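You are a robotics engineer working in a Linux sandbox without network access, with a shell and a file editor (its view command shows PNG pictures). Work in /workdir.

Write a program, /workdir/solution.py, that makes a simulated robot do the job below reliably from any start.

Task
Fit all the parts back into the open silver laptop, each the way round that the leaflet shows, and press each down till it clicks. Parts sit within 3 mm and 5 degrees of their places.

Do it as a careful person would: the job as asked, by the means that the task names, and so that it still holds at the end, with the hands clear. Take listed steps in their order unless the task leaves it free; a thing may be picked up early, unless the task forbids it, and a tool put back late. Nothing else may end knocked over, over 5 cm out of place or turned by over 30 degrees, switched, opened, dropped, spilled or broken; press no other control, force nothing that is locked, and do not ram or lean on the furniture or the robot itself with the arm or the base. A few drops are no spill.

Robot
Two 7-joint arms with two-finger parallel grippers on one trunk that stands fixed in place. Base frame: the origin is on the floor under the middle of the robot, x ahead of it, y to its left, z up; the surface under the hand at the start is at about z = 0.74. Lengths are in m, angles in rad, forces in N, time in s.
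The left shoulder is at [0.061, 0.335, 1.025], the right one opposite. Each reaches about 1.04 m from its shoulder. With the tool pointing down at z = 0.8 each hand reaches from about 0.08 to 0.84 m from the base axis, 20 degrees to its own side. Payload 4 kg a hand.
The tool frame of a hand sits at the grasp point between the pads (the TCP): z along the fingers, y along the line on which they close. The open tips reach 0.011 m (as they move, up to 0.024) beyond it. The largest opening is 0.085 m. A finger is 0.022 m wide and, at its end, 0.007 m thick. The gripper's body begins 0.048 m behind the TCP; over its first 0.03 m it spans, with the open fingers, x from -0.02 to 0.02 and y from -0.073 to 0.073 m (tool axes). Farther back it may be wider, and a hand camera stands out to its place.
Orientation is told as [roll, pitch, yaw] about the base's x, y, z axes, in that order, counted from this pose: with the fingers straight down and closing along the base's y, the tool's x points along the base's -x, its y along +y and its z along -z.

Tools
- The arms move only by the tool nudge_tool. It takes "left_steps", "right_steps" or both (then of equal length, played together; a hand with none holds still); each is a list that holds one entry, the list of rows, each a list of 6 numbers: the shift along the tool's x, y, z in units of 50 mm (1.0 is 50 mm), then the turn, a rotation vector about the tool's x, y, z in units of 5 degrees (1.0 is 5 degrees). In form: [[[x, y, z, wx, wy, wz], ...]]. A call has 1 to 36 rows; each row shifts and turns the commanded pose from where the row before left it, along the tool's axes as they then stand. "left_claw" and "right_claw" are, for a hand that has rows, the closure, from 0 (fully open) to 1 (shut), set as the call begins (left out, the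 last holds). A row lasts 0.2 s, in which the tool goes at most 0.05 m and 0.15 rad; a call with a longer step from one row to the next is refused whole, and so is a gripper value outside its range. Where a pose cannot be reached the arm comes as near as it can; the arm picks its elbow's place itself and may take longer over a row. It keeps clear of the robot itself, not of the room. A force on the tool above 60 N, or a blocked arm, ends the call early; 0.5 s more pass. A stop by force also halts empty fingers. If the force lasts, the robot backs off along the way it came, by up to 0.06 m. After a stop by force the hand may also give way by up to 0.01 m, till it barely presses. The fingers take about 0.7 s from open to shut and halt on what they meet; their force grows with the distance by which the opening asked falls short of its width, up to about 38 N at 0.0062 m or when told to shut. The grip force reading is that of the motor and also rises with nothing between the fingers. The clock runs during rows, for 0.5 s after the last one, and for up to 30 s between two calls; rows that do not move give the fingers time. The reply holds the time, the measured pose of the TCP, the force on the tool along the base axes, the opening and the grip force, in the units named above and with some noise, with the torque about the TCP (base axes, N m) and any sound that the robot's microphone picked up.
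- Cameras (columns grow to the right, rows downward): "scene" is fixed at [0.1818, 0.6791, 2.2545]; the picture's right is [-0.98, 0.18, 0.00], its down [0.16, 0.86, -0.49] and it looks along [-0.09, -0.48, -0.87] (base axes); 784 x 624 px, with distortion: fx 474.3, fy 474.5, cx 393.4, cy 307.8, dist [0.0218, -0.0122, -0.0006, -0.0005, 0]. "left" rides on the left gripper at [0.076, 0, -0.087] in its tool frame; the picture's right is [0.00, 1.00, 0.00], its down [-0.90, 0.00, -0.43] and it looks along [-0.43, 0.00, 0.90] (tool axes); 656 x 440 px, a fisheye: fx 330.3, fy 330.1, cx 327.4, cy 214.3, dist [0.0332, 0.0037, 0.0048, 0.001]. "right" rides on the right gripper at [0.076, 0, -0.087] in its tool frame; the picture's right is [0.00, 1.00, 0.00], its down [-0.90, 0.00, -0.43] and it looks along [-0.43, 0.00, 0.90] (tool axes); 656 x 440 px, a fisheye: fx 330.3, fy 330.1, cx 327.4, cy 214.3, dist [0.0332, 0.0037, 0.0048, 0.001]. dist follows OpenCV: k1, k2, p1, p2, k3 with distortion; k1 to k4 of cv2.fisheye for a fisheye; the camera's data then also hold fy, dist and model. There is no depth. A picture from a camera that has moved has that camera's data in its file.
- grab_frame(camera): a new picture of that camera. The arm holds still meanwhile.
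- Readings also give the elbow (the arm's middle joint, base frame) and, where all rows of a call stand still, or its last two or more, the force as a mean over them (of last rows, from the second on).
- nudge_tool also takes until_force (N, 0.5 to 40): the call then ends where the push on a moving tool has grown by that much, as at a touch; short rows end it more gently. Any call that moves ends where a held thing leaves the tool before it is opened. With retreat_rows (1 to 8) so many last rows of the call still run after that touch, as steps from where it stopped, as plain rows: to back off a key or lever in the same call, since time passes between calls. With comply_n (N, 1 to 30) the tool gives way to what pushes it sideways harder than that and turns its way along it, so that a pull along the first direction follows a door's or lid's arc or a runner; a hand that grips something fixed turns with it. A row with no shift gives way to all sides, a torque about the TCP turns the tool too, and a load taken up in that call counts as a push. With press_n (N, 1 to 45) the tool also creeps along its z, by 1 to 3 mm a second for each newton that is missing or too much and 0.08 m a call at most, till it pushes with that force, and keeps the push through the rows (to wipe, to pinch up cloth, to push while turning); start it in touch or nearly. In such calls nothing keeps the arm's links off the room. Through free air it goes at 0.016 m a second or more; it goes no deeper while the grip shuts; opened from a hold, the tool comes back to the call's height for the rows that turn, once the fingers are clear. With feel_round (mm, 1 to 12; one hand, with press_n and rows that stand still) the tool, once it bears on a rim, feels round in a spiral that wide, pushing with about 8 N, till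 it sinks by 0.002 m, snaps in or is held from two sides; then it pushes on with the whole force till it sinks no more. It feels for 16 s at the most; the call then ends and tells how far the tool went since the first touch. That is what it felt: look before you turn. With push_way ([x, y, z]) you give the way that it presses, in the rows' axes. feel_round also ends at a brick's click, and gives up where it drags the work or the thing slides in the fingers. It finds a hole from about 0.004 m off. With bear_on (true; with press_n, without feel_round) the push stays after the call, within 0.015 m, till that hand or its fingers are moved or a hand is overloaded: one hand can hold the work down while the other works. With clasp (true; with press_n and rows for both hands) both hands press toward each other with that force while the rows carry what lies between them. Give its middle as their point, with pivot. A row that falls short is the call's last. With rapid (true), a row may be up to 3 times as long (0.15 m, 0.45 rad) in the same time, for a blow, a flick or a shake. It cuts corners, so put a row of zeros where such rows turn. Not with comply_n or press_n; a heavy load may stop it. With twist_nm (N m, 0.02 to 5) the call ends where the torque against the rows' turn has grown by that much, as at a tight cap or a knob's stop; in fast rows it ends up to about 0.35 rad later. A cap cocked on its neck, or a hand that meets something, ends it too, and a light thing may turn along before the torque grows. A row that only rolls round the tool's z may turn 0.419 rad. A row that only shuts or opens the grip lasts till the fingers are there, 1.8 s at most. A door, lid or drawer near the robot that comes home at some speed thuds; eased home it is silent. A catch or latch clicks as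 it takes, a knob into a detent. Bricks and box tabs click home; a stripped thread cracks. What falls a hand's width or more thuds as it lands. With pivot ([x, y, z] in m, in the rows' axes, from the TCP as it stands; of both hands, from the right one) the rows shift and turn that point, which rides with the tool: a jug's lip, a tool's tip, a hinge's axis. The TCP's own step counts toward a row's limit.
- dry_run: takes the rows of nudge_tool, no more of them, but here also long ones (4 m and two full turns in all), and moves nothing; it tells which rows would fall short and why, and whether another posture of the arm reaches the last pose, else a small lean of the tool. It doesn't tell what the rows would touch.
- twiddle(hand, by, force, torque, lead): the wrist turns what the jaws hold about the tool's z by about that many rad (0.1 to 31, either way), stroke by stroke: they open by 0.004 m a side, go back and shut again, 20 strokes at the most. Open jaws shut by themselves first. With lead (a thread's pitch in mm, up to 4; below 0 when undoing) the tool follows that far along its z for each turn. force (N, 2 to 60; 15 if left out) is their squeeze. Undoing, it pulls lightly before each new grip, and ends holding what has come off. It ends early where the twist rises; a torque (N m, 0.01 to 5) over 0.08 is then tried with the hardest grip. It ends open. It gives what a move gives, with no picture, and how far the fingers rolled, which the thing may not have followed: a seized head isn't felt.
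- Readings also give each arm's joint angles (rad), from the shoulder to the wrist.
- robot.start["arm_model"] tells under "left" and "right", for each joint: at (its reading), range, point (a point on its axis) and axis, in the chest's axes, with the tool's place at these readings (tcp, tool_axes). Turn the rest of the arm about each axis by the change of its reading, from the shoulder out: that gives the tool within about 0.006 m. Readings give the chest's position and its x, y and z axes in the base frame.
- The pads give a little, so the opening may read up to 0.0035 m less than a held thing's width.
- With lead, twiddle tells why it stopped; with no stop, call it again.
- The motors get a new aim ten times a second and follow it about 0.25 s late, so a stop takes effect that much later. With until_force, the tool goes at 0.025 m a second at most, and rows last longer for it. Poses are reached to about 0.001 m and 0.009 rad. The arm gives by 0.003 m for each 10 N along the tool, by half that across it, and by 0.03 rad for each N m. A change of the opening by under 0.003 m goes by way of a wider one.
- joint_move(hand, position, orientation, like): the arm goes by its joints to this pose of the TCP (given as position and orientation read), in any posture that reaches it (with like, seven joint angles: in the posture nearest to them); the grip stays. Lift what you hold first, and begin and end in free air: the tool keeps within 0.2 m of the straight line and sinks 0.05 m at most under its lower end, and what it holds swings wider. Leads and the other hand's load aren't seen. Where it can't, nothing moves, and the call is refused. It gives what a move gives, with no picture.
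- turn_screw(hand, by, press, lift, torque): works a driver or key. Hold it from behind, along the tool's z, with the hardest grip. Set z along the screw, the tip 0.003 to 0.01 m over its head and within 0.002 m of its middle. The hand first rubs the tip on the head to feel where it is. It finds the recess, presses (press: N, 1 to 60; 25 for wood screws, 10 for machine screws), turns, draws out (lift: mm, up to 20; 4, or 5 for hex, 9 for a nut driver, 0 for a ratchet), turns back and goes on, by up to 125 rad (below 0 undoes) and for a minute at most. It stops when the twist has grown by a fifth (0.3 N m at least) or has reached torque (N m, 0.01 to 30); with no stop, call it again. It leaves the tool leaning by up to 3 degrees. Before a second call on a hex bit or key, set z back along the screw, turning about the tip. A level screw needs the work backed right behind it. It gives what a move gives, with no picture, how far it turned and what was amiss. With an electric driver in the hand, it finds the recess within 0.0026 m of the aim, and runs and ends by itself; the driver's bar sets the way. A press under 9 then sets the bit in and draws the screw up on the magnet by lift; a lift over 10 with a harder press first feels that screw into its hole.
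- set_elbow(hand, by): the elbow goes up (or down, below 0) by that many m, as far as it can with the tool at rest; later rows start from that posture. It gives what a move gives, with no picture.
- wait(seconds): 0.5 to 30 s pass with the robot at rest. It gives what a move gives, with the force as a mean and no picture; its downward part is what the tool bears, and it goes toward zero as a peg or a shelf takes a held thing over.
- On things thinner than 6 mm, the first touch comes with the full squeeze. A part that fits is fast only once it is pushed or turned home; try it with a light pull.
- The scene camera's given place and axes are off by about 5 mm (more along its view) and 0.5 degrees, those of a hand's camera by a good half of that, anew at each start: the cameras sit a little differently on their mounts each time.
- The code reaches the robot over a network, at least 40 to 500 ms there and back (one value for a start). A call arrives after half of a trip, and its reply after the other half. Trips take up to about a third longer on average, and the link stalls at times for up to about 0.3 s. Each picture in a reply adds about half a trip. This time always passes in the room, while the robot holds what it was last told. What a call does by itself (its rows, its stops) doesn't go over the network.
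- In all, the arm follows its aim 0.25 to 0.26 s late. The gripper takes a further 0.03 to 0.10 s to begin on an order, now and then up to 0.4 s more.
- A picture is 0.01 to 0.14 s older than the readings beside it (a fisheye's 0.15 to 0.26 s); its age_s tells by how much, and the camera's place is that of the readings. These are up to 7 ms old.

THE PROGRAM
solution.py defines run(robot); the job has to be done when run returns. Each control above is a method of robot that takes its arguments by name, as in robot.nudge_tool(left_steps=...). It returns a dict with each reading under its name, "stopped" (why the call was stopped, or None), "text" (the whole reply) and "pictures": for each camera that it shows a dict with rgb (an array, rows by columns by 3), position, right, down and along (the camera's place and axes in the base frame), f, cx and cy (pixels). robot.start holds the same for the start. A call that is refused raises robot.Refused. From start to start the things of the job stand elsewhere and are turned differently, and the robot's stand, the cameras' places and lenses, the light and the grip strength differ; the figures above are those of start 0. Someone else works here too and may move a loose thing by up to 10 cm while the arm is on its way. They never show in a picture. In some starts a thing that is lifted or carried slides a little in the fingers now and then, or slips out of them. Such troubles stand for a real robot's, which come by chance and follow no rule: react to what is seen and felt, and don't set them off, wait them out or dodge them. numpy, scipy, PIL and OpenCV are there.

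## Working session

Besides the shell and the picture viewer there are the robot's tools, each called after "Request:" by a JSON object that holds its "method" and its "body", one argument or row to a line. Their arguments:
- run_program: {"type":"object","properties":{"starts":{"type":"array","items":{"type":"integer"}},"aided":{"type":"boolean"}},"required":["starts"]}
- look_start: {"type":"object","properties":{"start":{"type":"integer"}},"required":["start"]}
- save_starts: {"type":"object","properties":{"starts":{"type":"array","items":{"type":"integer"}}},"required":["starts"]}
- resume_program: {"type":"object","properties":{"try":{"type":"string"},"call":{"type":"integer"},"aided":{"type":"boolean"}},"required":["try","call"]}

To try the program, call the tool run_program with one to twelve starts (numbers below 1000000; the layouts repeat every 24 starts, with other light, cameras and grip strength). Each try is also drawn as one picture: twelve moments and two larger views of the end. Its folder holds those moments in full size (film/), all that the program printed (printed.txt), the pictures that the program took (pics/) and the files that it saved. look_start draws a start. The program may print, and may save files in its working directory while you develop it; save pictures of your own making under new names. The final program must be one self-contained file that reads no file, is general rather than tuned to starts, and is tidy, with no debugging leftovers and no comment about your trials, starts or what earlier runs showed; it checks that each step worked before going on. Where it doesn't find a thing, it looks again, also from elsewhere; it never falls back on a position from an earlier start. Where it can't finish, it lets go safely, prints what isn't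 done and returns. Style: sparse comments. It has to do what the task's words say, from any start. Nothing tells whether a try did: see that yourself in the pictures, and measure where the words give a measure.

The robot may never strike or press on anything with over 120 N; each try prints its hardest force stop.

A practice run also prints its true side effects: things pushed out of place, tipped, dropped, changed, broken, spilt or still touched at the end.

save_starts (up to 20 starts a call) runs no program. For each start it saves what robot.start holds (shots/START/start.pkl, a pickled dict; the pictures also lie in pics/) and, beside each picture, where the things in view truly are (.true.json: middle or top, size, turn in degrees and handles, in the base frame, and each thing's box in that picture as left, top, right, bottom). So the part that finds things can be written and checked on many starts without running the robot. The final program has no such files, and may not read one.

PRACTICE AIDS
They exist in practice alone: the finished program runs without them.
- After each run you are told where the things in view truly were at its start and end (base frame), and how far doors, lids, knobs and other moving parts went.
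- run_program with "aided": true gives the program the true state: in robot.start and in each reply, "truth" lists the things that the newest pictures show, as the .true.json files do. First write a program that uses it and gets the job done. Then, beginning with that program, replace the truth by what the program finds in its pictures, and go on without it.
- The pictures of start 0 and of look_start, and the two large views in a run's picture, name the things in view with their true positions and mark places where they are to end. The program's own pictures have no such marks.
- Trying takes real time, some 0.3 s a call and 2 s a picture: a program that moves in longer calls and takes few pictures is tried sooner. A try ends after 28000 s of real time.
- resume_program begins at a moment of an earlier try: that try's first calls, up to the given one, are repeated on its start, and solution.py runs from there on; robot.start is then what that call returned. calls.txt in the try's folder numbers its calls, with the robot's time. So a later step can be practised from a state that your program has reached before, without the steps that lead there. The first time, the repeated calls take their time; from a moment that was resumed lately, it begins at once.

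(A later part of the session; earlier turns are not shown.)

```bash
cd /workdir && cat dev/p3_vision.py dev/p4_arm.py
```

```text
# Vision. A hand's frame has its origin at the TCP and is level when the fingers point down.

TOOL = np.diag([-1.0, 1, -1, 1])
LENS = TOOL @ np.array([[0, -0.9027, -0.4303, 0.0763], [1, 0, 0, 0], [0, -0.4303, 0.9027, -0.0869], [0, 0, 0, 1]])
TONES = np.array([[1 / 3, 1 / 3, 1 / 3], [1.2, -1.2, 0], [0.45, 0.45, -0.9]], np.float32)


def tip_depth(opening):
    """How far the finger tips reach beyond the TCP; they swing on links."""
    return np.sqrt(0.0572 ** 2 - (opening / 2 - 0.0054) ** 2) - 0.0328


def nudged(frame, change):
    return frame @ pose(change[:3], change[5], change[3:5])


class View:
    """A picture from a hand camera. The array mount holds that camera's mounting error."""

    def __init__(self, picture, hand, opening, mount):
        self.hand, self.mount = hand, mount
        self.focal = np.array([picture['f'], picture.get('fy', picture['f'])])
        self.centre = np.array([picture['cx'], picture['cy']])
        self.dist = np.array(picture['dist'][:4])
        self.image = picture['rgb'].astype(np.float32)
        self.free = np.zeros(self.image.shape[:2], np.uint8)
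        self.free[3:-45, 3:-3] = 1
        pad, tip = opening / 2, tip_depth(opening)
        finger = [(pad - 0.001, 0.001), (pad + 0.008, 0.001), (pad + 0.017, -0.02),
                  (pad + 0.02, -0.04), (pad - 0.001, -0.04)]
        links = [(pad, -0.042), (pad + 0.036, -0.042), (0.075, -0.09), (0.003, -0.085)]
        for side, (half, profile) in itertools.product((1, -1), ((0.012, finger), (0.02, links))):
            points = [(x, side * y, -tip - z) for x in (-half, half) for y, z in profile]
            self.free = self.without([apply(hand, points)])

    @property
    def lens(self):
        return nudged(self.hand @ LENS, self.mount)

    def project(self, points):
        local = apply(inv(self.lens), points)
        off_axis = np.hypot(local[..., 0], local[..., 1]) + 1e-12
        angle = np.arctan2(off_axis, local[..., 2])
        bent = angle * np.polyval([*self.dist[::-1], 1], angle ** 2)
        return local[..., :2] * (bent / off_axis)[..., None] * self.focal + self.centre

    def without(self, bodies):
        """Mask of the pixels that neither the fingers nor these convex bodies cover."""
        free = self.free.copy()
        for body in bodies:
            between = (body[:, None] + body[None]).reshape(-1, 3) / 2
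            hull = cv2.convexHull(np.clip(self.project(between), -2000, 2000).astype(np.int32))
            cv2.fillConvexPoly(free, hull, 0)
            cv2.polylines(free, [hull], True, 0, 5)
        return free


def sample(image, pixels, how=cv2.INTER_LINEAR):
    return cv2.remap(image, np.clip(pixels, -9999, 9999).astype(np.float32), None, how)


def top_view(views, centre, reach, scale):
    """Stitch the views on the level plane through centre; columns run along x, rows along y."""
    xs, ys = (c + np.arange(-int(r / scale), int(r / scale) + 1) * scale for c, r in zip(centre, reach))
    points = np.stack([*np.meshgrid(xs, ys), np.full((len(ys), len(xs)), centre[2])], -1)
    image, best = np.zeros(points.shape, np.float32), np.zeros(points.shape[:2])
    for view in views:
        pixels, offset = view.project(points), points - view.lens[:3, 3]
        height = abs(offset[0, 0, 2])
        merit = sample(view.free, pixels, cv2.INTER_NEAREST) * height / np.linalg.norm(offset, axis=-1) ** 3
        soft = cv2.GaussianBlur(view.image, (0, 0), max(0.3, 0.35 * scale * view.focal[0] / height))
        image = np.where((merit > best)[..., None], sample(soft, pixels), image)
        best = np.maximum(best, merit)
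    return points, image, (best > 0).astype(np.float32)


def match(views, model, centre, reach, scale, yaws, ground, count=1, shown=0.6):
    """The best (likeness, pose) pairs for a level model whose foot is within reach of centre."""
    margin = 1.04 * model.radius + 0.003 + 2 * scale
    points, image, valid = top_view(views, np.add(centre, (0, 0, model.height)), np.add(reach, margin), scale)
    tones = image @ TONES.T * valid[..., None]
    shape = [fft.next_fast_len(n, True) for n in valid.shape]
    seen = fft.rfft2(np.array([*tones.transpose(2, 0, 1), (tones ** 2).sum(-1), valid]), shape)
    best = turned = None
    for yaw in yaws:
        drawn, weight = model.draw(yaw, scale, ground)
        drawn = cv2.GaussianBlur(drawn, (0, 0), 0.6) @ TONES.T
        layers = np.array([*drawn.transpose(2, 0, 1), (drawn ** 2).sum(-1), np.ones_like(weight)])
        want = fft.rfft2(layers * weight, shape).conj()
        size = len(weight)
        sums = fft.irfft2(np.array([(seen[:3] * want[:3]).sum(0), seen[0] * want[4], seen[4] * want[0],
                                    seen[3] * want[4], seen[4] * want[3], seen[4] * want[4]]), shape)
        sums = sums[:, :valid.shape[0] - size + 1, :valid.shape[1] - size + 1]
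        share = sums[5] / weight.sum()
        both, a, b, aa, bb = sums[:5] / np.maximum(sums[5], 1)
        spread_a, spread_b = np.maximum(aa - a * a, 1), np.maximum(bb - b * b, 1)
        score = (both - a * b) / (0.7 * np.sqrt(spread_a * spread_b) + 0.15 * (spread_a + spread_b))
        score = np.where(share > shown, score - 0.1 * (1 - share), -1)
        if best is None:
            best, turned = np.full(score.shape, -2.0), np.zeros(score.shape)
        turned[score > best] = yaw
        best = np.maximum(best, score)
    found = []
    for _ in range(count):
        row, column = np.unravel_index(best.argmax(), best.shape)
        x, y, _ = points[row + size // 2, column + size // 2]
        found.append((best[row, column], pose((x, y, centre[2]), turned[row, column])))
        cv2.circle(best, (int(column), int(row)), int(0.02 / scale), -2, -1)
    return found


def find_edges(view, model, place, span, hidden):
    """Model points, the pixels of their edges within span pixels, the normals there, and weights."""
    outward = np.cross(model.half, (0, 0, 1))
    facing = ((apply(inv(place), view.lens[:3, 3]) - model.middle) * outward).sum(1) > 0
    points = model.middle - np.outer(model.wall * facing, (0, 0, 1))
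    pixels = view.project(apply(place, points))
    along = (view.project(apply(place, points + model.half)) - view.project(apply(place, points - model.half))) / 2
    normal = along[:, ::-1] * (-1, 1) / (np.linalg.norm(along, axis=1, keepdims=True) + 1e-9)
    steps = np.arange(-span - 1, span + 1.1, 0.5)
    lines = pixels[:, None] + normal[:, None] * steps[:, None]
    profile = np.mean([sample(view.image, lines + along[:, None] * t, cv2.INTER_CUBIC)
                       for t in np.linspace(-0.8, 0.8, 7)], 0)
    slope = cv2.GaussianBlur(profile[:, :-2] - profile[:, 2:], (5, 1), 1.0)
    strength = np.where(model.contrast.any(1)[:, None], (slope * model.contrast[:, None]).sum(-1),
                        np.linalg.norm(slope, axis=-1))
    before, here, after = strength[:, :-2], strength[:, 1:-1], strength[:, 2:]
    peaks = (here > before) & (here >= after) & (here > 2.5)
    merit = peaks * np.sqrt(np.abs(here)) * np.exp(-(steps[2:-2] / span) ** 2)
    pick = (np.arange(len(points)), merit.argmax(1))
    bend = np.minimum(before[pick] + after[pick] - 2 * here[pick], -1e-6)
    offset = steps[2:-2][pick[1]] + np.clip(0.25 * (before[pick] - after[pick]) / bend, -0.5, 0.5)
    ends = pixels[:, None] + along[:, None] * np.array([[-0.8], [0], [0.8]])
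    visible = sample(view.without(hidden), ends, cv2.INTER_NEAREST).all(1)
    weight = peaks[pick] * np.sqrt(np.clip(here[pick] / 20, 0, 1) * np.clip(np.linalg.norm(along, axis=1) / 4, 0, 1))
    weight *= np.where(model.wall * facing > 0, 0.5, 1)
    return points[visible], (pixels + normal * offset[:, None])[visible], normal[visible], weight[visible]


Fit = namedtuple('Fit', 'place support count')


def fit(views, model, place, slack, hidden=(), mount=None, spans=(6, 4, 2.5)):
    """Fit a pose to the edges in the views. Slack is its leeway: x, y, z in mm, then turns in degrees.

    If given, the camera's mounting error is fitted too, in place.
    """
    leeway = np.r_[np.multiply(slack[:3], MM), np.radians(slack[3:])]
    mount_leeway = np.array([0.004] * 3 + [0.006] * 3)
    state = np.zeros(6) if mount is None else np.r_[np.zeros(6), mount / mount_leeway]

    def misses(state):
        if mount is not None:
            mount[:] = state[6:] * mount_leeway
        moved = nudged(place, state[:6] * leeway)
        return np.concatenate([((view.project(apply(moved, points)) - pixels) * normal).sum(1)
                               for view, (points, pixels, normal, _) in zip(views, edges)])

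    for span in spans:
        edges = [find_edges(view, model, nudged(place, state[:6] * leeway), span, hidden) for view in views]
        weight = np.concatenate([edge[3] for edge in edges])
        for width in (span, span / 3, span / 5):
            trust = weight / np.sqrt(1 + (misses(state) / width) ** 2)
            state = least_squares(lambda s: np.r_[misses(s) * trust, s], state, max_nfev=3, method='trf',
                                  x_scale=100).x
    close = (np.abs(misses(state)) < 1.2) & (weight > 0)
    return Fit(nudged(place, state[:6] * leeway), close.sum() / max(len(close), 1), close.sum())


# Moving an arm.

WRIST = 0.3095
LONGEST, SHORTEST = 0.724, 0.29
WIDEST = 0.085
STILL = [0.0] * 6


class Mishap(Exception):
    """A step did not go as planned."""


def between(start, end, step=0.04, turn=None):
    """Poses from start to end, without the start; turn is the way round about the vertical."""
    turn = wrap(yaw_of(end) - yaw_of(start)) if turn is None else turn
    lean, bend = lean_of(start), lean_of(end) - lean_of(start)
    shift = end[:3, 3] - start[:3, 3]
    count = int(max(np.linalg.norm(shift) / step, (abs(turn) + np.linalg.norm(bend)) / 0.13)) + 1
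    return [pose(start[:3, 3] + t * shift, yaw_of(start) + t * turn, lean + t * bend)
            for t in np.arange(1, count + 1) / count]


class Arm:
    def __init__(self, robot, name, readings):
        self.robot, self.name, self.readings = robot, name, readings
        self.side = 1 if name == 'left' else -1
        joints = robot.start['arm_model'][name]['point']
        self.shoulder = np.add(robot.start['chest position'], [*joints[0][:2], joints[1][2]])
        self.mount = np.zeros(6)
        self.balance = np.ones(3, np.float32)
        self.clicks = 0

    def read(self, what):
        return self.readings[f'{self.name}_{what}']

    @property
    def hand(self):
        out = pose(self.read('position'))
        out[:3, :3] = Rotation.from_euler('xyz', self.read('orientation')).as_matrix()
        return out

    def stretch(self, hand):
        return np.linalg.norm(apply(hand, (0, 0, WRIST)) - self.shoulder)

    def bearing(self, point):
        return np.arctan2(point[1] - self.shoulder[1], point[0] - self.shoulder[0])

    def twist(self, hand):
        """The last joint's turn from the end of its range, where the camera faces the shoulder."""
        return wrap(self.side * (yaw_of(hand) - self.bearing(apply(hand, (0, 0, WRIST)))) - np.pi) + np.pi

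    def route(self, stops):
        """Poses through the stops that turn the hand the way round that its last joint allows."""
        path, rough = [self.hand], np.pi - self.read('joint angles')[6]
        twist = rough + wrap(self.twist(self.hand) - rough)
        for stop in stops:
            rough = self.side * (self.twist(stop) - twist)
            path += between(path[-1], stop, turn=rough + wrap(yaw_of(stop) - yaw_of(path[-1]) - rough))
            twist = self.twist(stop)
        return path[1:]

    def play(self, path, opening=None, pause=0, **options):
        """Go through the poses; gives the reason if the move was stopped."""
        rows = []
        for a, b in zip([self.hand, *path], path):
            step = TOOL @ inv(a) @ b @ TOOL
            turn = Rotation.from_matrix(step[:3, :3]).as_rotvec(degrees=True)
            rows.append(np.r_[step[:3, 3] / 0.05, turn / 5].tolist())
        rows += [STILL] * pause
        if opening is not None:
            options[f'{self.name}_claw'] = float(np.clip(1 - opening / WIDEST, 0, 1))
        for first in range(0, len(rows), 36):
            reply = self.robot.nudge_tool(**{f'{self.name}_steps': [rows[first:first + 36]]}, **options)
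            self.readings.update(reply)
            self.clicks += 'click' in reply['text']
            if reply['stopped']:
                return reply['stopped']
        return None

    def follow(self, path, **options):
        stopped = self.play(path, **options)
        if stopped:
            raise Mishap(stopped)

    def set_opening(self, opening):
        self.play([], opening, pause=2)

    def settle(self, target, across=0.5 * MM, height=0.5 * MM, turn=0.008, tries=8):
        """The joints stick a little, so correct until the reading is close."""
        for _ in range(tries):
            hand = self.hand
            if (apart(hand, target) < across and abs(hand[2, 3] - target[2, 3]) < height
                    and Rotation.from_matrix((inv(hand) @ target)[:3, :3]).magnitude() < turn):
                return
            self.follow(between(hand, target, 0.004), until_force=6)

    def look(self):
        self.play([], pause=1)
        picture = self.robot.grab_frame(camera=self.name)['pictures'][self.name]
        lens = pose(picture['position'])
        lens[:3, :3] = np.array([picture['right'], picture['down'], picture['along']]).T
        hand = (lens @ inv(LENS) + self.hand) / 2
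        hand[:3, :3] = Rotation.from_matrix(hand[:3, :3]).as_matrix()
        view = View(picture, hand, self.read('opening'), self.mount)
        view.image *= self.balance
        return view
```

```bash
cd /workdir && cat dev/rec.py dev/e4.py dev/lib.py; grep -A16 "^--- 7 " tl.txt
```

```text
import pickle as _pk, time as _tm
class Rec:
    def __init__(s,robot):
        s._r=robot; s.start=robot.start; s.Refused=robot.Refused; s.n=0; s.f=open('log.txt','w'); s.truth=None; s.t=0
    def __getattr__(s,name):
        fn=getattr(s._r,name)
        def call(**kw):
            s.n+=1
            try: r=fn(**kw)
            except s.Refused as e:
                s.f.write(f'#{s.n} {name} REFUSED {e}\n'); raise
            if r.get('truth'): s.truth=r['truth']
            s.t=r.get('time',s.t)
            if name=='grab_frame': s.f.write(f'#{s.n} grab {kw["camera"]}\n')
            elif name=='dry_run': s.f.write(f'#{s.n} dry {r["text"][:200]}\n')
            else:
                h='left' if 'left_steps' in kw or kw.get('hand')=='left' else 'right'
                rows=kw.get(h+'_steps',[[]])[0]
                o={k.replace(h+'_',''):(round(v,3) if isinstance(v,float) else v) for k,v in kw.items() if 'steps' not in k}
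                ex={k:v for k,v in r.items() if not k.startswith(('left_','right_','chest','text','time','truth','pictures','left joints','right joints')) and v}
                s.f.write(f'#{s.n} t={r["time"]} {h[0]} n={len(rows)} d={np.round(np.sum(rows,0)[:3]*50,1).tolist() if rows else ""} {o or ""} p={np.round(np.array(r[h+"_position"])*1e3,1).tolist()} o={r[h+"_orientation"]} F={r.get(h+"_mean force",r[h+"_ft_force"])} w={r[h+"_opening"]} g={r[h+"_grip_force"]} j={np.round(r[h+"_joint angles"],1).tolist()} {ex or ""}\n'.replace('the force on the tool changed by as much as was asked; the commanded pose now lies on the row\'s line, as far along as the tool got','touch'))
            s.f.flush()
            return r
        return call
    def log(s,*a): s.f.write('  '+' '.join(str(x) for x in a)+'\n'); s.f.flush()
def show(T): return np.round(np.r_[T[:3,3]*1e3,np.degrees(lean_of(T)),np.degrees(yaw_of(T))],1).tolist()
_look=Arm.look
def _newlook(self):
    v=_look(self); n=self.robot.n; v.n=n; v.truth=self.robot.truth
    cv2.imwrite(f'v{n:03d}.jpg',np.clip(v.image/self.balance,0,255).astype(np.uint8)[...,::-1],[cv2.IMWRITE_JPEG_QUALITY,97,cv2.IMWRITE_JPEG_SAMPLING_FACTOR,cv2.IMWRITE_JPEG_SAMPLING_FACTOR_444])
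    with open('views.pkl','ab') as f: _pk.dump(dict(n=n,arm=self.name,hand=v.hand,opening=self.read('opening'),mount=self.mount.copy(),balance=self.balance.copy(),truth=v.truth),f)
    return v
Arm.look=_newlook
def run(robot):
    robot=Rec(robot); rd=dict(robot.start); log=robot.log
    A={n:Arm(robot,n,rd) for n in('left','right')}
    T={t['name']:t for t in robot.start['truth']}
    def tp(n): t=T[n]; return pose((*t['centre'][:2],t['foot_top_z'][0]),np.radians(t['yaw']))
    lap=tp('silver laptop')
    def park(a): a.follow(a.route([shifted(a.hand,z=0.05),pose((0.38,0.45*a.side,0.98),a.side*1.5)]))
    names=dict(zip([k.name for k in LEAFLET_ORDER],['blower fan','copper heat pipe','laptop ram board','yellow clock cell','wifi module','charging board','blue port board','slim disk','laptop speaker','flat battery']))
    park(A['right'])
    for a,ks in((A['left'],(0,1,8)),(A['right'],(2,3,4,5,6,7))):
        vs=[]
        for tw in(0.5,2.1,3.7,5.3):
            yaw=a.bearing(lap[:3,3])+a.side*tw
            a.follow(a.route([pose((*lap[:2,3],0.85),yaw)@pose((0.03,0,0))])); vs.append(a.look())
        f=fit(vs,LAPTOP,lap,(5,5,.01,.01,.01,3),mount=a.mount,spans=(14,8,4,2.5)); lap=f.place; log('lap',show(lap),f[1:],a.mount*1e3)
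        for k in ks:
          try:
            kind=LEAFLET_ORDER[k]; log('=====',kind.name); P=tp(names[kind.name]); goal=lap@pose(np.array(kind.bays[0])*MM); g=kind.grips[0]; w=g.width*MM
            Gs=[pose((g.x*MM,g.y*MM,g.tips*MM+tip_depth(w)),np.radians(g.turn)+fl) for fl in(0,np.pi)]
            G=min(Gs,key=lambda G:max(abs(a.twist(X@G)-np.pi) for X in(P,goal)))
            hov=P@G; hov[2,3]=0.81
            a.follow(a.route([hov]),opening=WIDEST); v=a.look()
            f=fit([v],kind.model,P,(3,3,.01,.01,.01,3)); log('part',show(inv(P)@f.place),f[1:]); P=f.place
            a.follow(between(a.hand,shifted(P@G,z=0.015),0.01),opening=w+0.012)
            a.follow(between(a.hand,shifted(P@G,z=0.001),0.004),until_force=5); a.settle(P@G,1*MM,0.4*MM)
            a.set_opening(w-0.005); held=inv(a.hand)@P; held[1,3]=inv(G)[1,3]
            v=a.look(); f=fit([v],kind.model,v.hand@held,(2,2,.01,.01,.01,3)); log('closed',show(inv(v.hand)@f.place),f[1:],'exp',show(held))
            a.follow(between(a.hand,shifted(a.hand,z=0.81-a.hand[2,3]),0.015))
            a.follow(a.route([shifted(goal,z=0.035)@inv(held)]))
            v=a.look(); f=fit([v],kind.model,v.hand@held,(2,2,1,3,3,3)); log('held',show(inv(v.hand)@f.place),f[1:]); held=inv(v.hand)@f.place
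            f=fit([v],LAPTOP,lap,(2,2,.01,.01,.01,1),hidden=[apply(f.place,kind.model.corners)]); log('lap',show(inv(lap)@f.place),f[1:])
            held=pose(held[:3,3],yaw_of(held))
            tgt=goal@inv(held)
            a.follow(between(a.hand,shifted(tgt,z=0.012),0.01)); a.settle(shifted(tgt,z=0.005),0.5*MM,1*MM)
            v=a.look(); f=fit([v],kind.model,v.hand@held,(2,2,1,3,3,3)); log('held',show(inv(v.hand)@f.place),f[1:])
            a.play(between(a.hand,shifted(a.hand,z=-0.012),0.0008),until_force=5); log('down',show(inv(goal)@a.hand@held))
            a.set_opening(w+0.005)
            a.follow(between(a.hand,shifted(a.hand,z=0.035),0.01)); a.set_opening(0.001)
            v=a.look(); f=fit([v],kind.model,goal,(2,2,.3,1,1,3)); log('placed',show(inv(goal)@f.place),f[1:],[t for t in robot.truth if t['name']==names[kind.name]])
            c=a.clicks
            for sp in kind.spots:
                top=pose(apply(goal,np.array(sp)*MM)+(0,0,tip_depth(0)),yaw_of(a.hand))
                a.follow(between(a.hand,shifted(top,z=0.01),0.02)); a.settle(shifted(top,z=0.004),1*MM,1*MM)
                a.play(between(a.hand,shifted(a.hand,z=-0.012),0.0008),until_force=4)
                for i in range(7):
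                    if a.clicks>c: break
                    a.play([shifted(a.hand,z=-0.0015)],pause=2)
                log('press',a.clicks-c,show(inv(top)@a.hand))
                a.follow(between(a.hand,shifted(a.hand,z=0.045),0.01))
                if a.clicks>c: break
            v=a.look(); f=fit([v],kind.model,goal,(2,2,.3,1,1,3)); log('pressed',show(inv(goal)@f.place),f[1:],[t for t in robot.truth if t['name']==names[kind.name]],show(goal))
          except Mishap as e:
            log('MISHAP',e); a.play(between(a.hand,shifted(a.hand,z=0.04),0.01))
        park(a)
import glob,os,pickle,json
exec(''.join(open(f).read() for f in sorted(glob.glob('/workdir/dev/p[0-9]_*.py'))))
np.set_printoptions(precision=2,suppress=True,linewidth=160)
def save(n,rgb): cv2.imwrite('/workdir/pics/'+n,np.ascontiguousarray(np.clip(rgb,0,255).astype(np.uint8)[...,::-1]))
def campose(pic):
    T=np.eye(4); T[:3,:3]=Rotation.from_matrix(np.array([pic['right'],pic['down'],pic['along']]).T).as_matrix(); T[:3,3]=pic['position']; return T@inv(LENS)
def oldview(s,mount):
    p,R=s['pose']; A=np.eye(4); A[:3,:3]=R; A[:3,3]=p; H=(A@TOOL+campose(s['pic']))/2
    H[:3,:3]=Rotation.from_matrix(H[:3,:3]).as_matrix()
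    return View(s['pic'],H,s['opening'],mount)
def show(T): return np.r_[T[:3,3]*1e3,np.degrees(lean_of(T)),np.degrees(yaw_of(T))]
def overlay(view,model,place,size=320,hidden=(),pad=1.25,lines=True):
    r=max(model.high-model.low)/2*pad; xs=np.linspace(-r,r,size)
    G=np.stack([*np.meshgrid(xs,-xs),np.full((size,size),model.height)],-1)
    im=np.ascontiguousarray((255*(np.clip(sample(view.image,view.project(apply(place,G)),cv2.INTER_CUBIC),0,255)/255)**0.8).astype(np.uint8))
    if not lines: return im
    C=apply(inv(place),view.lens[:3,3])
    P,px,n,w=find_edges(view,model,place,2.5,hidden)
    e=np.abs(((view.project(apply(place,P))-px)*n).sum(1))
    Q=C+(P-C)*((model.height-C[2])/(P[:,2]-C[2]))[:,None]
    for q,ee,ww in zip(Q,e,w):
        cv2.circle(im,(int(round((q[0]+r)/2/r*(size-1)*16)),int(round((r-q[1])/2/r*(size-1)*16))),16,(0,255,255) if ww>0 and ee<1.2 else (255,0,0),-1,cv2.LINE_AA,4)
    return im
def tile(ims,n):
    ims=list(ims)+[ims[0]*0]*(-len(ims)%n); return np.vstack([np.hstack(ims[i:i+n]) for i in range(0,len(ims),n)])
def truth(s):
    th={}
    for c in ['scene','left','right']:
        for t in json.load(open(f'/workdir/shots/{s%24}/pics/000_{c}.true.json'))['things']:
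            th[(t['name'],tuple(t['centre']))]=t
    return list(th.values())
def loadrun(d):
    d=glob.glob(f'/workdir/runs/{d:03d}_*')[0] if isinstance(d,int) else d
    L=[]
    with open(d+'/views.pkl','rb') as f:
        while True:
            try: L.append(pickle.load(f))
            except EOFError: break
    last={e['arm']:e for e in L}; V={}
    for e in L:
        pic=dict(f=330.3,fy=330.1,cx=327.4,cy=214.3,dist=[0.0332,0.0037,0.0048,0.001],rgb=cv2.imread(f'{d}/v{e["n"]:03d}.jpg')[...,::-1])
        v=View(pic,e['hand'],e['opening'],last[e['arm']]['mount']); v.image*=last[e['arm']]['balance']; v.n=e['n']; v.arm=e['arm']; v.truth=e['truth']; V[e['n']]=v
    return V
--- 7 [0.5344, 0.0985, 0.9811] [0.0, 0.0, 0.0] [0.4477, -0.3079, 1.0748] [0.0001, 0.0, 1.0247] [-0.185  -1.7345  1.7123]
   blower fan [0.399, 0.23, 0.745] [0.056, 0.056, 0.011] 93.0 0 [0.74, 0.751] 
   blue port board [0.503, -0.454, 0.758] [0.03, 0.064, 0.008] -68.0 0 [0.754, 0.762] 
   charging board [0.581, -0.422, 0.76] [0.026, 0.04, 0.012] -68.0 0 [0.754, 0.765] 
   copper heat pipe [0.644, 0.214, 0.744] [0.151, 0.102, 0.008] -90.0 0 [0.74, 0.748] 
   flat battery [0.787, 0.187, 0.745] [0.18, 0.046, 0.011] -69.0 0 [0.74, 0.751] 
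   laptop ram board [0.471, -0.381, 0.756] [0.068, 0.03, 0.004] -68.0 0 [0.754, 0.758] 
   laptop speaker [0.531, 0.208, 0.745] [0.044, 0.022, 0.01] 127.0 0 [0.74, 0.75] 
   laptop speaker [0.577, 0.346, 0.745] [0.044, 0.022, 0.01] 27.0 0 [0.74, 0.75] 
   leaflet [0.789, -0.163, 0.873] [0.42, 0.193, 0.265] -91.0 0 [0.74, 1.005] 
   pink parts rest [0.518, -0.396, 0.747] [0.16, 0.164, 0.014] -68.0 0 [0.74, 0.754] 
   power module [0.543, 0.412, 0.766] [0.01, 0.05, 0.04] -90.0 0 [0.746, 0.786] 
   red ram stick [0.685, 0.408, 0.763] [0.006, 0.133, 0.034] -90.0 0 [0.746, 0.78] 
   silver laptop [0.478, -0.028, 0.75] [0.34, 0.236, 0.02] 12.0 0 [0.74, 0.76] 
   slim disk [0.57, -0.23, 0.744] [0.078, 0.054, 0.008] -16.0 0 [0.74, 0.748] 
   wifi module [0.543, -0.332, 0.756] [0.027, 0.03, 0.004] -68.0 0 [0.754, 0.758] 
   yellow clock cell [0.562, -0.376, 0.757] [0.021, 0.02, 0.006] -68.0 0 [0.754, 0.759] 
```

Request:
{"method": "run_program", "body": {
  "starts": [7],
  "aided": true
}}

```text
start 7: the program ran to its end; ended at 615 s after 410 calls; force stops 0; side effects: none; picture: runs/006_start7/film.png
truly, at the start (base frame, m): silver laptop middle [0.478, -0.028, 0.75], turned 12.0 degrees; blower fan middle [0.399, 0.23, 0.745], turned 93.0 degrees; copper heat pipe middle [0.644, 0.214, 0.744], turned -90.0 degrees; laptop ram board middle [0.471, -0.381, 0.756], turned -68.0 degrees; wifi module middle [0.543, -0.332, 0.756], turned -68.0 degrees; yellow clock cell middle [0.562, -0.376, 0.757], turned -68.0 degrees; slim disk middle [0.57, -0.23, 0.744], turned -16.0 degrees; blue port board middle [0.503, -0.454, 0.758], turned -68.0 degrees; charging board middle [0.581, -0.422, 0.76], turned -68.0 degrees; flat battery middle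 [0.787, 0.187, 0.745], turned -69.0 degrees; laptop speaker middle [0.531, 0.208, 0.745], turned 127.0 degrees; laptop speaker middle [0.577, 0.346, 0.745], turned 27.0 degrees; pink parts rest middle [0.518, -0.396, 0.747], turned -68.0 degrees; power module middle [0.543, 0.412, 0.766], turned -90.0 degrees; leaflet middle [0.789, -0.163, 0.873], turned -91.0 degrees; red ram stick middle [0.685, 0.408, 0.763], turned -90.0 degrees
truly, at the end (base frame, m): silver laptop middle [0.479, -0.028, 0.75], turned 12.0 degrees; blower fan middle [0.385, -0.125, 0.756], turned 11.0 degrees; copper heat pipe middle [0.403, -0.096, 0.759], turned 11.0 degrees; laptop ram board middle [0.436, -0.01, 0.759], turned 11.0 degrees; slim disk middle [0.555, -0.003, 0.756], turned 12.0 degrees; blue port board middle [0.634, -0.049, 0.76], turned 11.0 degrees; flat battery middle [0.787, 0.187, 0.745], turned -69.0 degrees; laptop speaker middle [0.531, 0.208, 0.745], turned 127.0 degrees; laptop speaker middle [0.332, 0.029, 0.756], turned 12.0 degrees; power module middle [0.543, 0.412, 0.766], turned -90.0 degrees; pink parts rest middle [0.518, -0.396, 0.747], turned -68.0 degrees; finned heat sink middle [0.543, 0.49, 0.763], turned -90.0 degrees; cooler fan middle [0.523, 0.588, 0.753], turned -90.0 degrees; card rack middle [0.623, 0.512, 0.747], turned -90.0 degrees; processor middle [0.603, 0.6, 0.756], turned -90.0 degrees; red ram stick middle [0.685, 0.45, 0.763], turned -90.0 degrees
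```

```bash
cd /workdir/runs/006_start7 && cat printed.txt | tail -5; sed -n 1,75p log.txt | cut -c1-330
```

```text
#1 t=3.5 r n=14 d=[-34.4, -138.9, 94.8]  p=[377.8, -452.2, 977.5] o=[0.004, 0.003, -1.497] F=[-0.2, -0.8, 0.5] w=0.0853 g=0.0 j=[-1.3, 0.4, -1.2, 1.9, 0.4, 1.1, 1.6] 
#2 t=5.5 l n=5 d=[15.9, -134.2, 131.2]  p=[508.0, -35.7, 850.0] o=[0.002, 0.0, -0.204] F=[1.9, -0.1, -0.7] w=0.0852 g=0.1 j=[0.4, 0.9, -0.5, 1.3, 0.4, 1.1, 2.4] 
#3 t=6.6 l n=1 d=[0.0, 0.0, 0.0]  p=[507.8, -34.8, 851.1] o=[0.0, 0.0, -0.213] F=[0.3, -0.04, -0.13] w=0.0852 g=0.1 j=[0.4, 0.9, -0.5, 1.3, 0.4, 1.1, 2.4] 
#4 grab left
#5 t=10.8 l n=13 d=[2.5, 39.2, 1.1]  p=[482.5, 1.5, 849.9] o=[0.002, 0.002, 1.391] F=[-0.6, 0.3, 0.3] w=0.0852 g=0.0 j=[0.6, 0.7, -0.1, 1.5, 0.1, 1.0, 1.0] 
#6 t=12.1 l n=1 d=[0.0, 0.0, 0.0]  p=[482.7, 1.4, 849.8] o=[0.002, 0.002, 1.393] F=[0.01, 0.27, -0.12] w=0.0852 g=0.0 j=[0.6, 0.7, -0.1, 1.5, 0.1, 1.0, 1.0] 
#7 grab left
#8 t=16.2 l n=13 d=[2.6, 38.0, -0.1]  p=[448.6, -24.0, 850.0] o=[0.0, 0.002, 2.993] F=[-0.8, 0.7, -0.3] w=0.0852 g=0.1 j=[0.9, 0.7, 0.3, 1.5, -0.2, 1.0, -0.4] 
#9 t=17.5 l n=1 d=[0.0, 0.0, 0.0]  p=[448.4, -23.8, 850.2] o=[0.0, 0.002, 2.99] F=[-0.04, 0.07, -0.19] w=0.0852 g=0.1 j=[0.9, 0.7, 0.3, 1.5, -0.2, 1.0, -0.4] 
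#10 grab left
#11 t=21.7 l n=13 d=[2.5, 38.3, 0.2]  p=[473.0, -57.1, 849.0] o=[0.001, 0.002, -1.69] F=[-0.6, 0.9, -0.1] w=0.0852 g=0.1 j=[1.1, 0.9, 0.7, 1.4, -0.6, 1.1, -1.8] 
#12 t=22.8 l n=1 d=[0.0, 0.0, 0.0]  p=[473.1, -56.9, 849.0] o=[0.002, 0.002, -1.691] F=[0.19, 0.19, -0.14] w=0.0852 g=0.2 j=[1.1, 0.9, 0.7, 1.4, -0.6, 1.1, -1.8] 
#13 grab left
  lap [477.8, -27.6, 740.0, 0.0, -0.0, 12.0] (np.float64(0.9400921658986175), np.int64(1632)) [ 1.14427279  0.99910994  2.520238   -3.04540704 -7.82882457 -3.89447604]
  ===== fan
#14 t=26.4 l n=8 d=[282.9, -86.8, 39.2] {'claw': 0.0} p=[398.3, 232.2, 808.9] o=[-0.004, -0.002, -1.513] F=[-0.3, 0.4, -0.5] w=0.0852 g=0.0 j=[0.8, 0.6, 0.7, 2.2, -0.6, 0.6, -1.3] 
#15 t=27.5 l n=1 d=[0.0, 0.0, 0.0]  p=[398.5, 231.8, 808.8] o=[-0.004, 0.0, -1.513] F=[0.22, -0.05, 0.2] w=0.0852 g=0.0 j=[0.8, 0.6, 0.7, 2.2, -0.6, 0.6, -1.3] 
#16 grab left
  part [-0.0, -0.4, 0.0, 0.0, -0.0, -0.0] (np.float64(1.0), np.int64(139))
#17 t=29.9 l n=4 d=[-1.8, 0.9, 30.1] {'claw': 0.2} p=[398.4, 229.3, 780.4] o=[0.002, 0.004, -1.522] F=[0.2, 0.5, 0.0] w=0.0685 g=0.1 j=[0.7, 0.6, 0.6, 2.2, -0.7, 0.5, -1.2] 
#18 t=31.7 l n=4 d=[0.6, 1.0, 15.7] {'until_force': 5} p=[400.2, 228.3, 764.6] o=[0.002, -0.005, -1.515] F=[0.0, -0.2, -0.5] w=0.0685 g=0.1 j=[0.7, 0.7, 0.5, 2.2, -0.8, 0.5, -1.2] 
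#19 t=32.8 l n=1 d=[1.8, -0.7, 0.8] {'until_force': 6} p=[400.1, 230.1, 764.1] o=[0.002, 0.002, -1.515] F=[-0.9, 0.2, 0.8] w=0.0685 g=0.0 j=[0.7, 0.7, 0.6, 2.2, -0.8, 0.5, -1.2] 
#20 t=34.3 l n=2 d=[0.0, 0.0, 0.0] {'claw': 0.4} p=[400.0, 230.1, 763.8] o=[0.002, 0.003, -1.524] F=[0.11, 0.03, 0.0] w=0.0558 g=14.0 j=[0.7, 0.7, 0.5, 2.2, -0.8, 0.5, -1.2] 
#21 t=35.5 l n=1 d=[0.0, 0.0, 0.0]  p=[399.9, 230.1, 763.8] o=[0.002, 0.003, -1.524] F=[0.11, 0.22, 0.17] w=0.0558 g=13.7 j=[0.7, 0.7, 0.5, 2.2, -0.8, 0.5, -1.2] 
#22 grab left
  closed [0.7, 0.3, -23.8, 0.1, 0.2, -179.8] (np.float64(1.0), np.int64(117)) exp [0.1, -0.0, -23.8, 0.1, 0.2, -179.7]
#23 t=37.9 l n=4 d=[0.1, 0.1, -46.2]  p=[401.2, 231.3, 809.9] o=[0.002, 0.003, -1.524] F=[-1.1, 0.6, -0.1] w=0.0558 g=13.7 j=[0.8, 0.6, 0.7, 2.2, -0.6, 0.6, -1.3] 
#24 t=41.0 l n=11 d=[-280.0, 170.8, 0.3]  p=[384.5, -127.5, 809.7] o=[0.0, -0.002, -2.934] F=[1.0, -0.5, -0.9] w=0.0558 g=13.6 j=[1.1, 0.8, 0.3, 1.4, -0.3, 1.0, -0.9] 
#25 t=42.1 l n=1 d=[0.0, 0.0, 0.0]  p=[384.7, -127.1, 810.2] o=[0.002, -0.002, -2.932] F=[0.03, -0.14, -0.37] w=0.0558 g=13.5 j=[1.1, 0.8, 0.3, 1.4, -0.3, 1.0, -0.9] 
#26 grab left
  held [0.4, 0.3, -23.5, 0.2, 0.1, -179.8] (np.float64(0.9914529914529915), np.int64(116))
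  lap [-0.1, -0.2, -0.0, 0.0, -0.0, -0.0] (np.float64(0.958974358974359), np.int64(187))
#27 t=44.4 l n=3 d=[0.2, -2.5, 24.5]  p=[385.3, -122.5, 783.6] o=[0.0, -0.002, -2.941] F=[-0.6, 0.1, -1.2] w=0.0558 g=13.1 j=[1.1, 0.9, 0.3, 1.4, -0.3, 0.9, -0.9] 
#28 t=45.8 l n=2 d=[-1.4, 2.0, 4.9] {'until_force': 6} p=[383.4, -126.6, 779.7] o=[0.0, 0.007, -2.934] F=[-0.7, -0.3, 0.4] w=0.0558 g=13.4 j=[1.1, 0.9, 0.3, 1.4, -0.3, 0.9, -0.9] 
#29 t=47.0 l n=1 d=[1.3, -1.7, 1.0] {'until_force': 6} p=[385.1, -123.4, 779.5] o=[0.0, -0.007, -2.934] F=[0.3, 0.3, 0.1] w=0.0558 g=14.0 j=[1.1, 0.9, 0.3, 1.4, -0.3, 0.9, -0.9] 
#30 t=48.1 l n=1 d=[-1.0, 1.1, 0.8] {'until_force': 6} p=[383.9, -125.0, 777.7] o=[0.0, 0.004, -2.943] F=[0.6, 0.9, -1.2] w=0.0558 g=13.7 j=[1.1, 0.9, 0.3, 1.4, -0.3, 0.9, -0.9] 
#31 t=49.2 l n=1 d=[0.5, -0.2, -1.0] {'until_force': 6} p=[384.1, -126.1, 779.3] o=[0.0, 0.004, -2.934] F=[0.7, 0.7, 0.7] w=0.0558 g=14.0 j=[1.1, 0.9, 0.3, 1.4, -0.3, 0.9, -0.9] 
#32 t=50.3 l n=1 d=[0.5, -1.3, 0.6] {'until_force': 6} p=[383.8, -123.4, 778.7] o=[0.0, -0.005, -2.934] F=[0.3, 0.1, -0.2] w=0.0558 g=14.1 j=[1.1, 0.9, 0.3, 1.4, -0.3, 0.9, -0.9] 
#33 t=51.5 l n=1 d=[0.3, 1.4, -0.0] {'until_force': 6} p=[383.4, -124.7, 778.0] o=[-0.002, 0.0, -2.934] F=[0.6, -0.4, -0.5] w=0.0558 g=13.2 j=[1.1, 0.9, 0.3, 1.4, -0.3, 0.9, -0.9] 
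#34 t=52.7 l n=1 d=[0.9, 0.2, -0.7] {'until_force': 6} p=[385.1, -124.5, 779.3] o=[0.0, 0.004, -2.934] F=[0.1, 0.5, -0.9] w=0.0558 g=13.3 j=[1.1, 0.9, 0.3, 1.4, -0.3, 0.9, -0.9] 
#35 t=53.9 l n=1 d=[-0.8, 0.0, 0.6] {'until_force': 6} p=[384.3, -125.7, 779.2] o=[-0.002, -0.005, -2.943] F=[0.1, -0.1, -0.9] w=0.0558 g=13.5 j=[1.1, 0.9, 0.3, 1.4, -0.3, 0.9, -0.9] 
#36 t=55.0 l n=1 d=[0.0, 0.0, 0.0]  p=[384.3, -125.7, 779.0] o=[0.0, -0.005, -2.943] F=[-0.28, 0.59, -0.31] w=0.0558 g=13.6 j=[1.1, 0.9, 0.3, 1.4, -0.3, 0.9, -0.9] 
#37 grab left
  held [0.3, 0.4, -23.3, 0.2, 0.0, -179.8] (np.float64(1.0), np.int64(117))
#38 t=58.2 l n=16 d=[0.1, -0.0, 12.0] {'until_force': 5} p=[384.7, -125.3, 774.6] o=[0.0, -0.004, -2.943] F=[-0.7, 0.4, -0.2] w=0.0558 g=13.2 j=[1.1, 0.9, 0.3, 1.4, -0.3, 0.9, -0.9] {'stopped': "stopped in row 8 (left hand): touch", 'heard': 'snap', 'stopped in row 8 (left hand)': "touch"}
  down [0.1, -0.7, 0.9, -0.0, 0.2, -0.4]
#39 t=59.8 l n=2 d=[0.0, 0.0, 0.0] {'claw': 0.282} p=[384.7, -125.3, 774.7] o=[0.0, -0.004, -2.943] F=[-0.03, 0.01, 0.02] w=0.0614 g=0.1 j=[1.1, 0.9, 0.3, 1.4, -0.3, 0.9, -0.9] 
#40 t=61.5 l n=4 d=[-0.1, 0.0, -35.0]  p=[385.9, -124.3, 810.8] o=[0.0, -0.004, -2.943] F=[0.2, -0.5, -0.6] w=0.0614 g=0.0 j=[1.1, 0.8, 0.3, 1.4, -0.3, 1.0, -0.9] 
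#41 t=63.4 l n=2 d=[0.0, 0.0, 0.0] {'claw': 0.988} p=[385.7, -124.1, 811.1] o=[0.0, -0.004, -2.943] F=[0.01, 0.0, -0.04] w=0.0001 g=22.8 j=[1.1, 0.8, 0.3, 1.4, -0.3, 1.0, -0.9] 
#42 t=64.5 l n=1 d=[0.0, 0.0, 0.0]  p=[385.7, -124.1, 811.0] o=[0.0, -0.004, -2.943] F=[0.28, -0.17, 0.01] w=0.0001 g=22.9 j=[1.1, 0.8, 0.3, 1.4, -0.3, 1.0, -0.9] 
#43 grab left
  placed [-0.2, -0.2, 0.2, -0.0, -0.2, -0.3] (np.float64(1.0), np.int64(74)) [{'name': 'blower fan', 'centre': [0.384, -0.125, 0.756], 'size': [0.056, 0.056, 0.011], 'yaw': 11.0, 'tilt': 0, 'foot_top_z': [0.751, 0.762]}]
#44 t=66.4 l n=1 d=[-1.8, 0.7, 15.6]  p=[383.2, -125.8, 794.6] o=[0.0, -0.004, -2.943] F=[0.1, 0.5, 0.5] w=0.0001 g=22.8 j=[1.1, 0.9, 0.3, 1.4, -0.3, 0.9, -0.9] 
#45 t=67.7 l n=2 d=[0.9, -0.5, 5.2] {'until_force': 6} p=[384.0, -124.5, 790.1] o=[0.0, 0.005, -2.943] F=[0.0, 0.0, 0.1] w=0.0001 g=23.2 j=[1.1, 0.9, 0.3, 1.4, -0.3, 0.9, -0.9] 
#46 t=70.5 l n=16 d=[-0.1, 0.0, 12.0] {'until_force': 4} p=[384.1, -126.3, 785.8] o=[0.0, 0.005, -2.943] F=[-0.8, -0.2, 0.4] w=0.0001 g=18.5 j=[1.1, 0.9, 0.3, 1.4, -0.3, 0.9, -0.9] {'stopped': "stopped in row 10 (left hand): touch", 'stopped in row 10 (left hand)': "touch"}
#47 t=72.0 l n=3 d=[-0.0, -0.0, 1.5]  p=[384.1, -126.5, 785.8] o=[0.0, 0.004, -2.943] F=[-0.62, 0.34, 2.09] w=0.0001 g=18.2 j=[1.1, 0.9, 0.3, 1.4, -0.3, 0.9, -0.9] 
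#48 t=73.5 l n=3 d=[-0.0, 0.0, 1.5]  p=[384.1, -126.4, 785.8] o=[0.003, 0.004, -2.943] F=[-0.22, -0.11, 3.99] w=0.0001 g=17.4 j=[1.1, 0.9, 0.3, 1.4, -0.3, 0.9, -0.9] 
#49 t=75.0 l n=3 d=[-0.0, -0.0, 1.5]  p=[384.1, -126.4, 785.7] o=[0.003, 0.004, -2.943] F=[-0.93, 0.58, 6.71] w=0.0001 g=17.7 j=[1.1, 0.9, 0.3, 1.4, -0.3, 0.9, -0.9] 
#50 t=76.6 l n=3 d=[-0.0, -0.0, 1.5]  p=[384.2, -126.5, 785.7] o=[0.002, 0.002, -2.943] F=[-2.03, 2.7, 9.5] w=0.0001 g=18.2 j=[1.1, 0.9, 0.3, 1.4, -0.3, 0.9, -0.9] 
#51 t=78.2 l n=3 d=[-0.0, -0.0, 1.5]  p=[384.2, -126.5, 785.7] o=[0.002, 0.002, -2.943] F=[-2.68, 3.79, 12.72] w=0.0001 g=17.8 j=[1.1, 0.9, 0.3, 1.4, -0.3, 0.9, -0.9] 
#52 t=79.7 l n=3 d=[-0.0, -0.0, 1.5]  p=[384.3, -126.6, 785.7] o=[-0.002, 0.002, -2.943] F=[-3.22, 5.42, 15.2] w=0.0001 g=18.2 j=[1.1, 0.9, 0.3, 1.4, -0.3, 0.9, -0.9] 
#53 t=81.2 l n=3 d=[-0.0, 0.0, 1.5]  p=[384.3, -126.6, 785.7] o=[0.002, 0.002, -2.943] F=[-3.39, 4.44, 16.61] w=0.0001 g=18.1 j=[1.1, 0.9, 0.3, 1.4, -0.3, 0.9, -0.9] 
  press 0 [-0.0, 1.5, 0.3, 0.1, 0.1, -0.0]
#54 t=83.1 l n=5 d=[0.1, 0.1, -45.0]  p=[384.8, -127.0, 821.4] o=[0.002, 0.005, -2.943] F=[0.4, -1.2, 0.3] w=0.0001 g=23.2 j=[1.1, 0.8, 0.3, 1.4, -0.3, 1.0, -0.9] 
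#55 t=84.2 l n=1 d=[0.0, 0.0, 0.0]  p=[384.8, -125.8, 821.5] o=[0.0, 0.005, -2.943] F=[-0.02, 0.21, 0.05] w=0.0001 g=22.4 j=[1.1, 0.8, 0.3, 1.4, -0.3, 1.0, -0.9] 
#56 grab left
  pressed [0.1, -0.2, 0.2, 0.1, -0.1, -0.3] (np.float64(1.0), np.int64(83)) [{'name': 'blower fan', 'centre': [0.384, -0.125, 0.756], 'size': [0.056, 0.056, 0.011], 'yaw': 11.0, 'tilt': 0, 'foot_top_z': [0.751, 0.762]}] [384.0, -125.1, 750.3, 0.0, -0.0, 12.0]
  ===== heat pipe
#57 t=88.5 l n=14 d=[34.9, -391.2, 11.9] {'claw': 0.0} p=[676.7, 214.7, 809.0] o=[0.002, 0.0, 1.569] F=[-0.7, -0.8, -0.9] w=0.0849 g=0.0 j=[0.1, 1.0, -0.2, 1.1, 0.2, 1.1, 1.3] 
#58 t=89.7 l n=1 d=[0.0, 0.0, 0.0]  p=[677.1, 215.2, 810.3] o=[0.0, -0.002, 1.575] F=[0.1, -0.17, -0.04] w=0.0849 g=0.1 j=[0.1, 1.0, -0.2, 1.1, 0.2, 1.1, 1.3] 
#59 grab left
  part [0.2, -0.4, -0.0, 0.0, -0.0, 0.3] (np.float64(1.0), np.int64(81))
#60 t=91.8 l n=3 d=[1.3, -0.5, 28.4] {'claw': 0.765} p=[676.8, 213.0, 781.5] o=[-0.002, 0.005, 1.574] F=[-0.8, 0.1, -0.2] w=0.0199 g=0.1 j=[0.1, 1.0, -0.2, 1.1, 0.1, 1.0, 1.3] 
#61 t=93.6 l n=4 d=[-1.0, -0.8, 13.6] {'until_force': 5} p=[677.1, 214.4, 765.4] o=[0.0, -0.001, 1.574] F=[-0.1, -0.3, -0.9] w=0.0199 g=0.0 j=[0.1, 1.0, -0.1, 1.1, 0.1, 1.0, 1.3] 
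#62 t=94.7 l n=1 d=[0.5, -0.5, -1.5] {'until_force': 6} p=[677.8, 214.4, 767.3] o=[0.0, -0.001, 1.574] F=[-0.6, 0.2, 0.0] w=0.0199 g=0.1 j=[0.1, 1.0, -0.1, 1.1, 0.1, 1.0, 1.3] 
```

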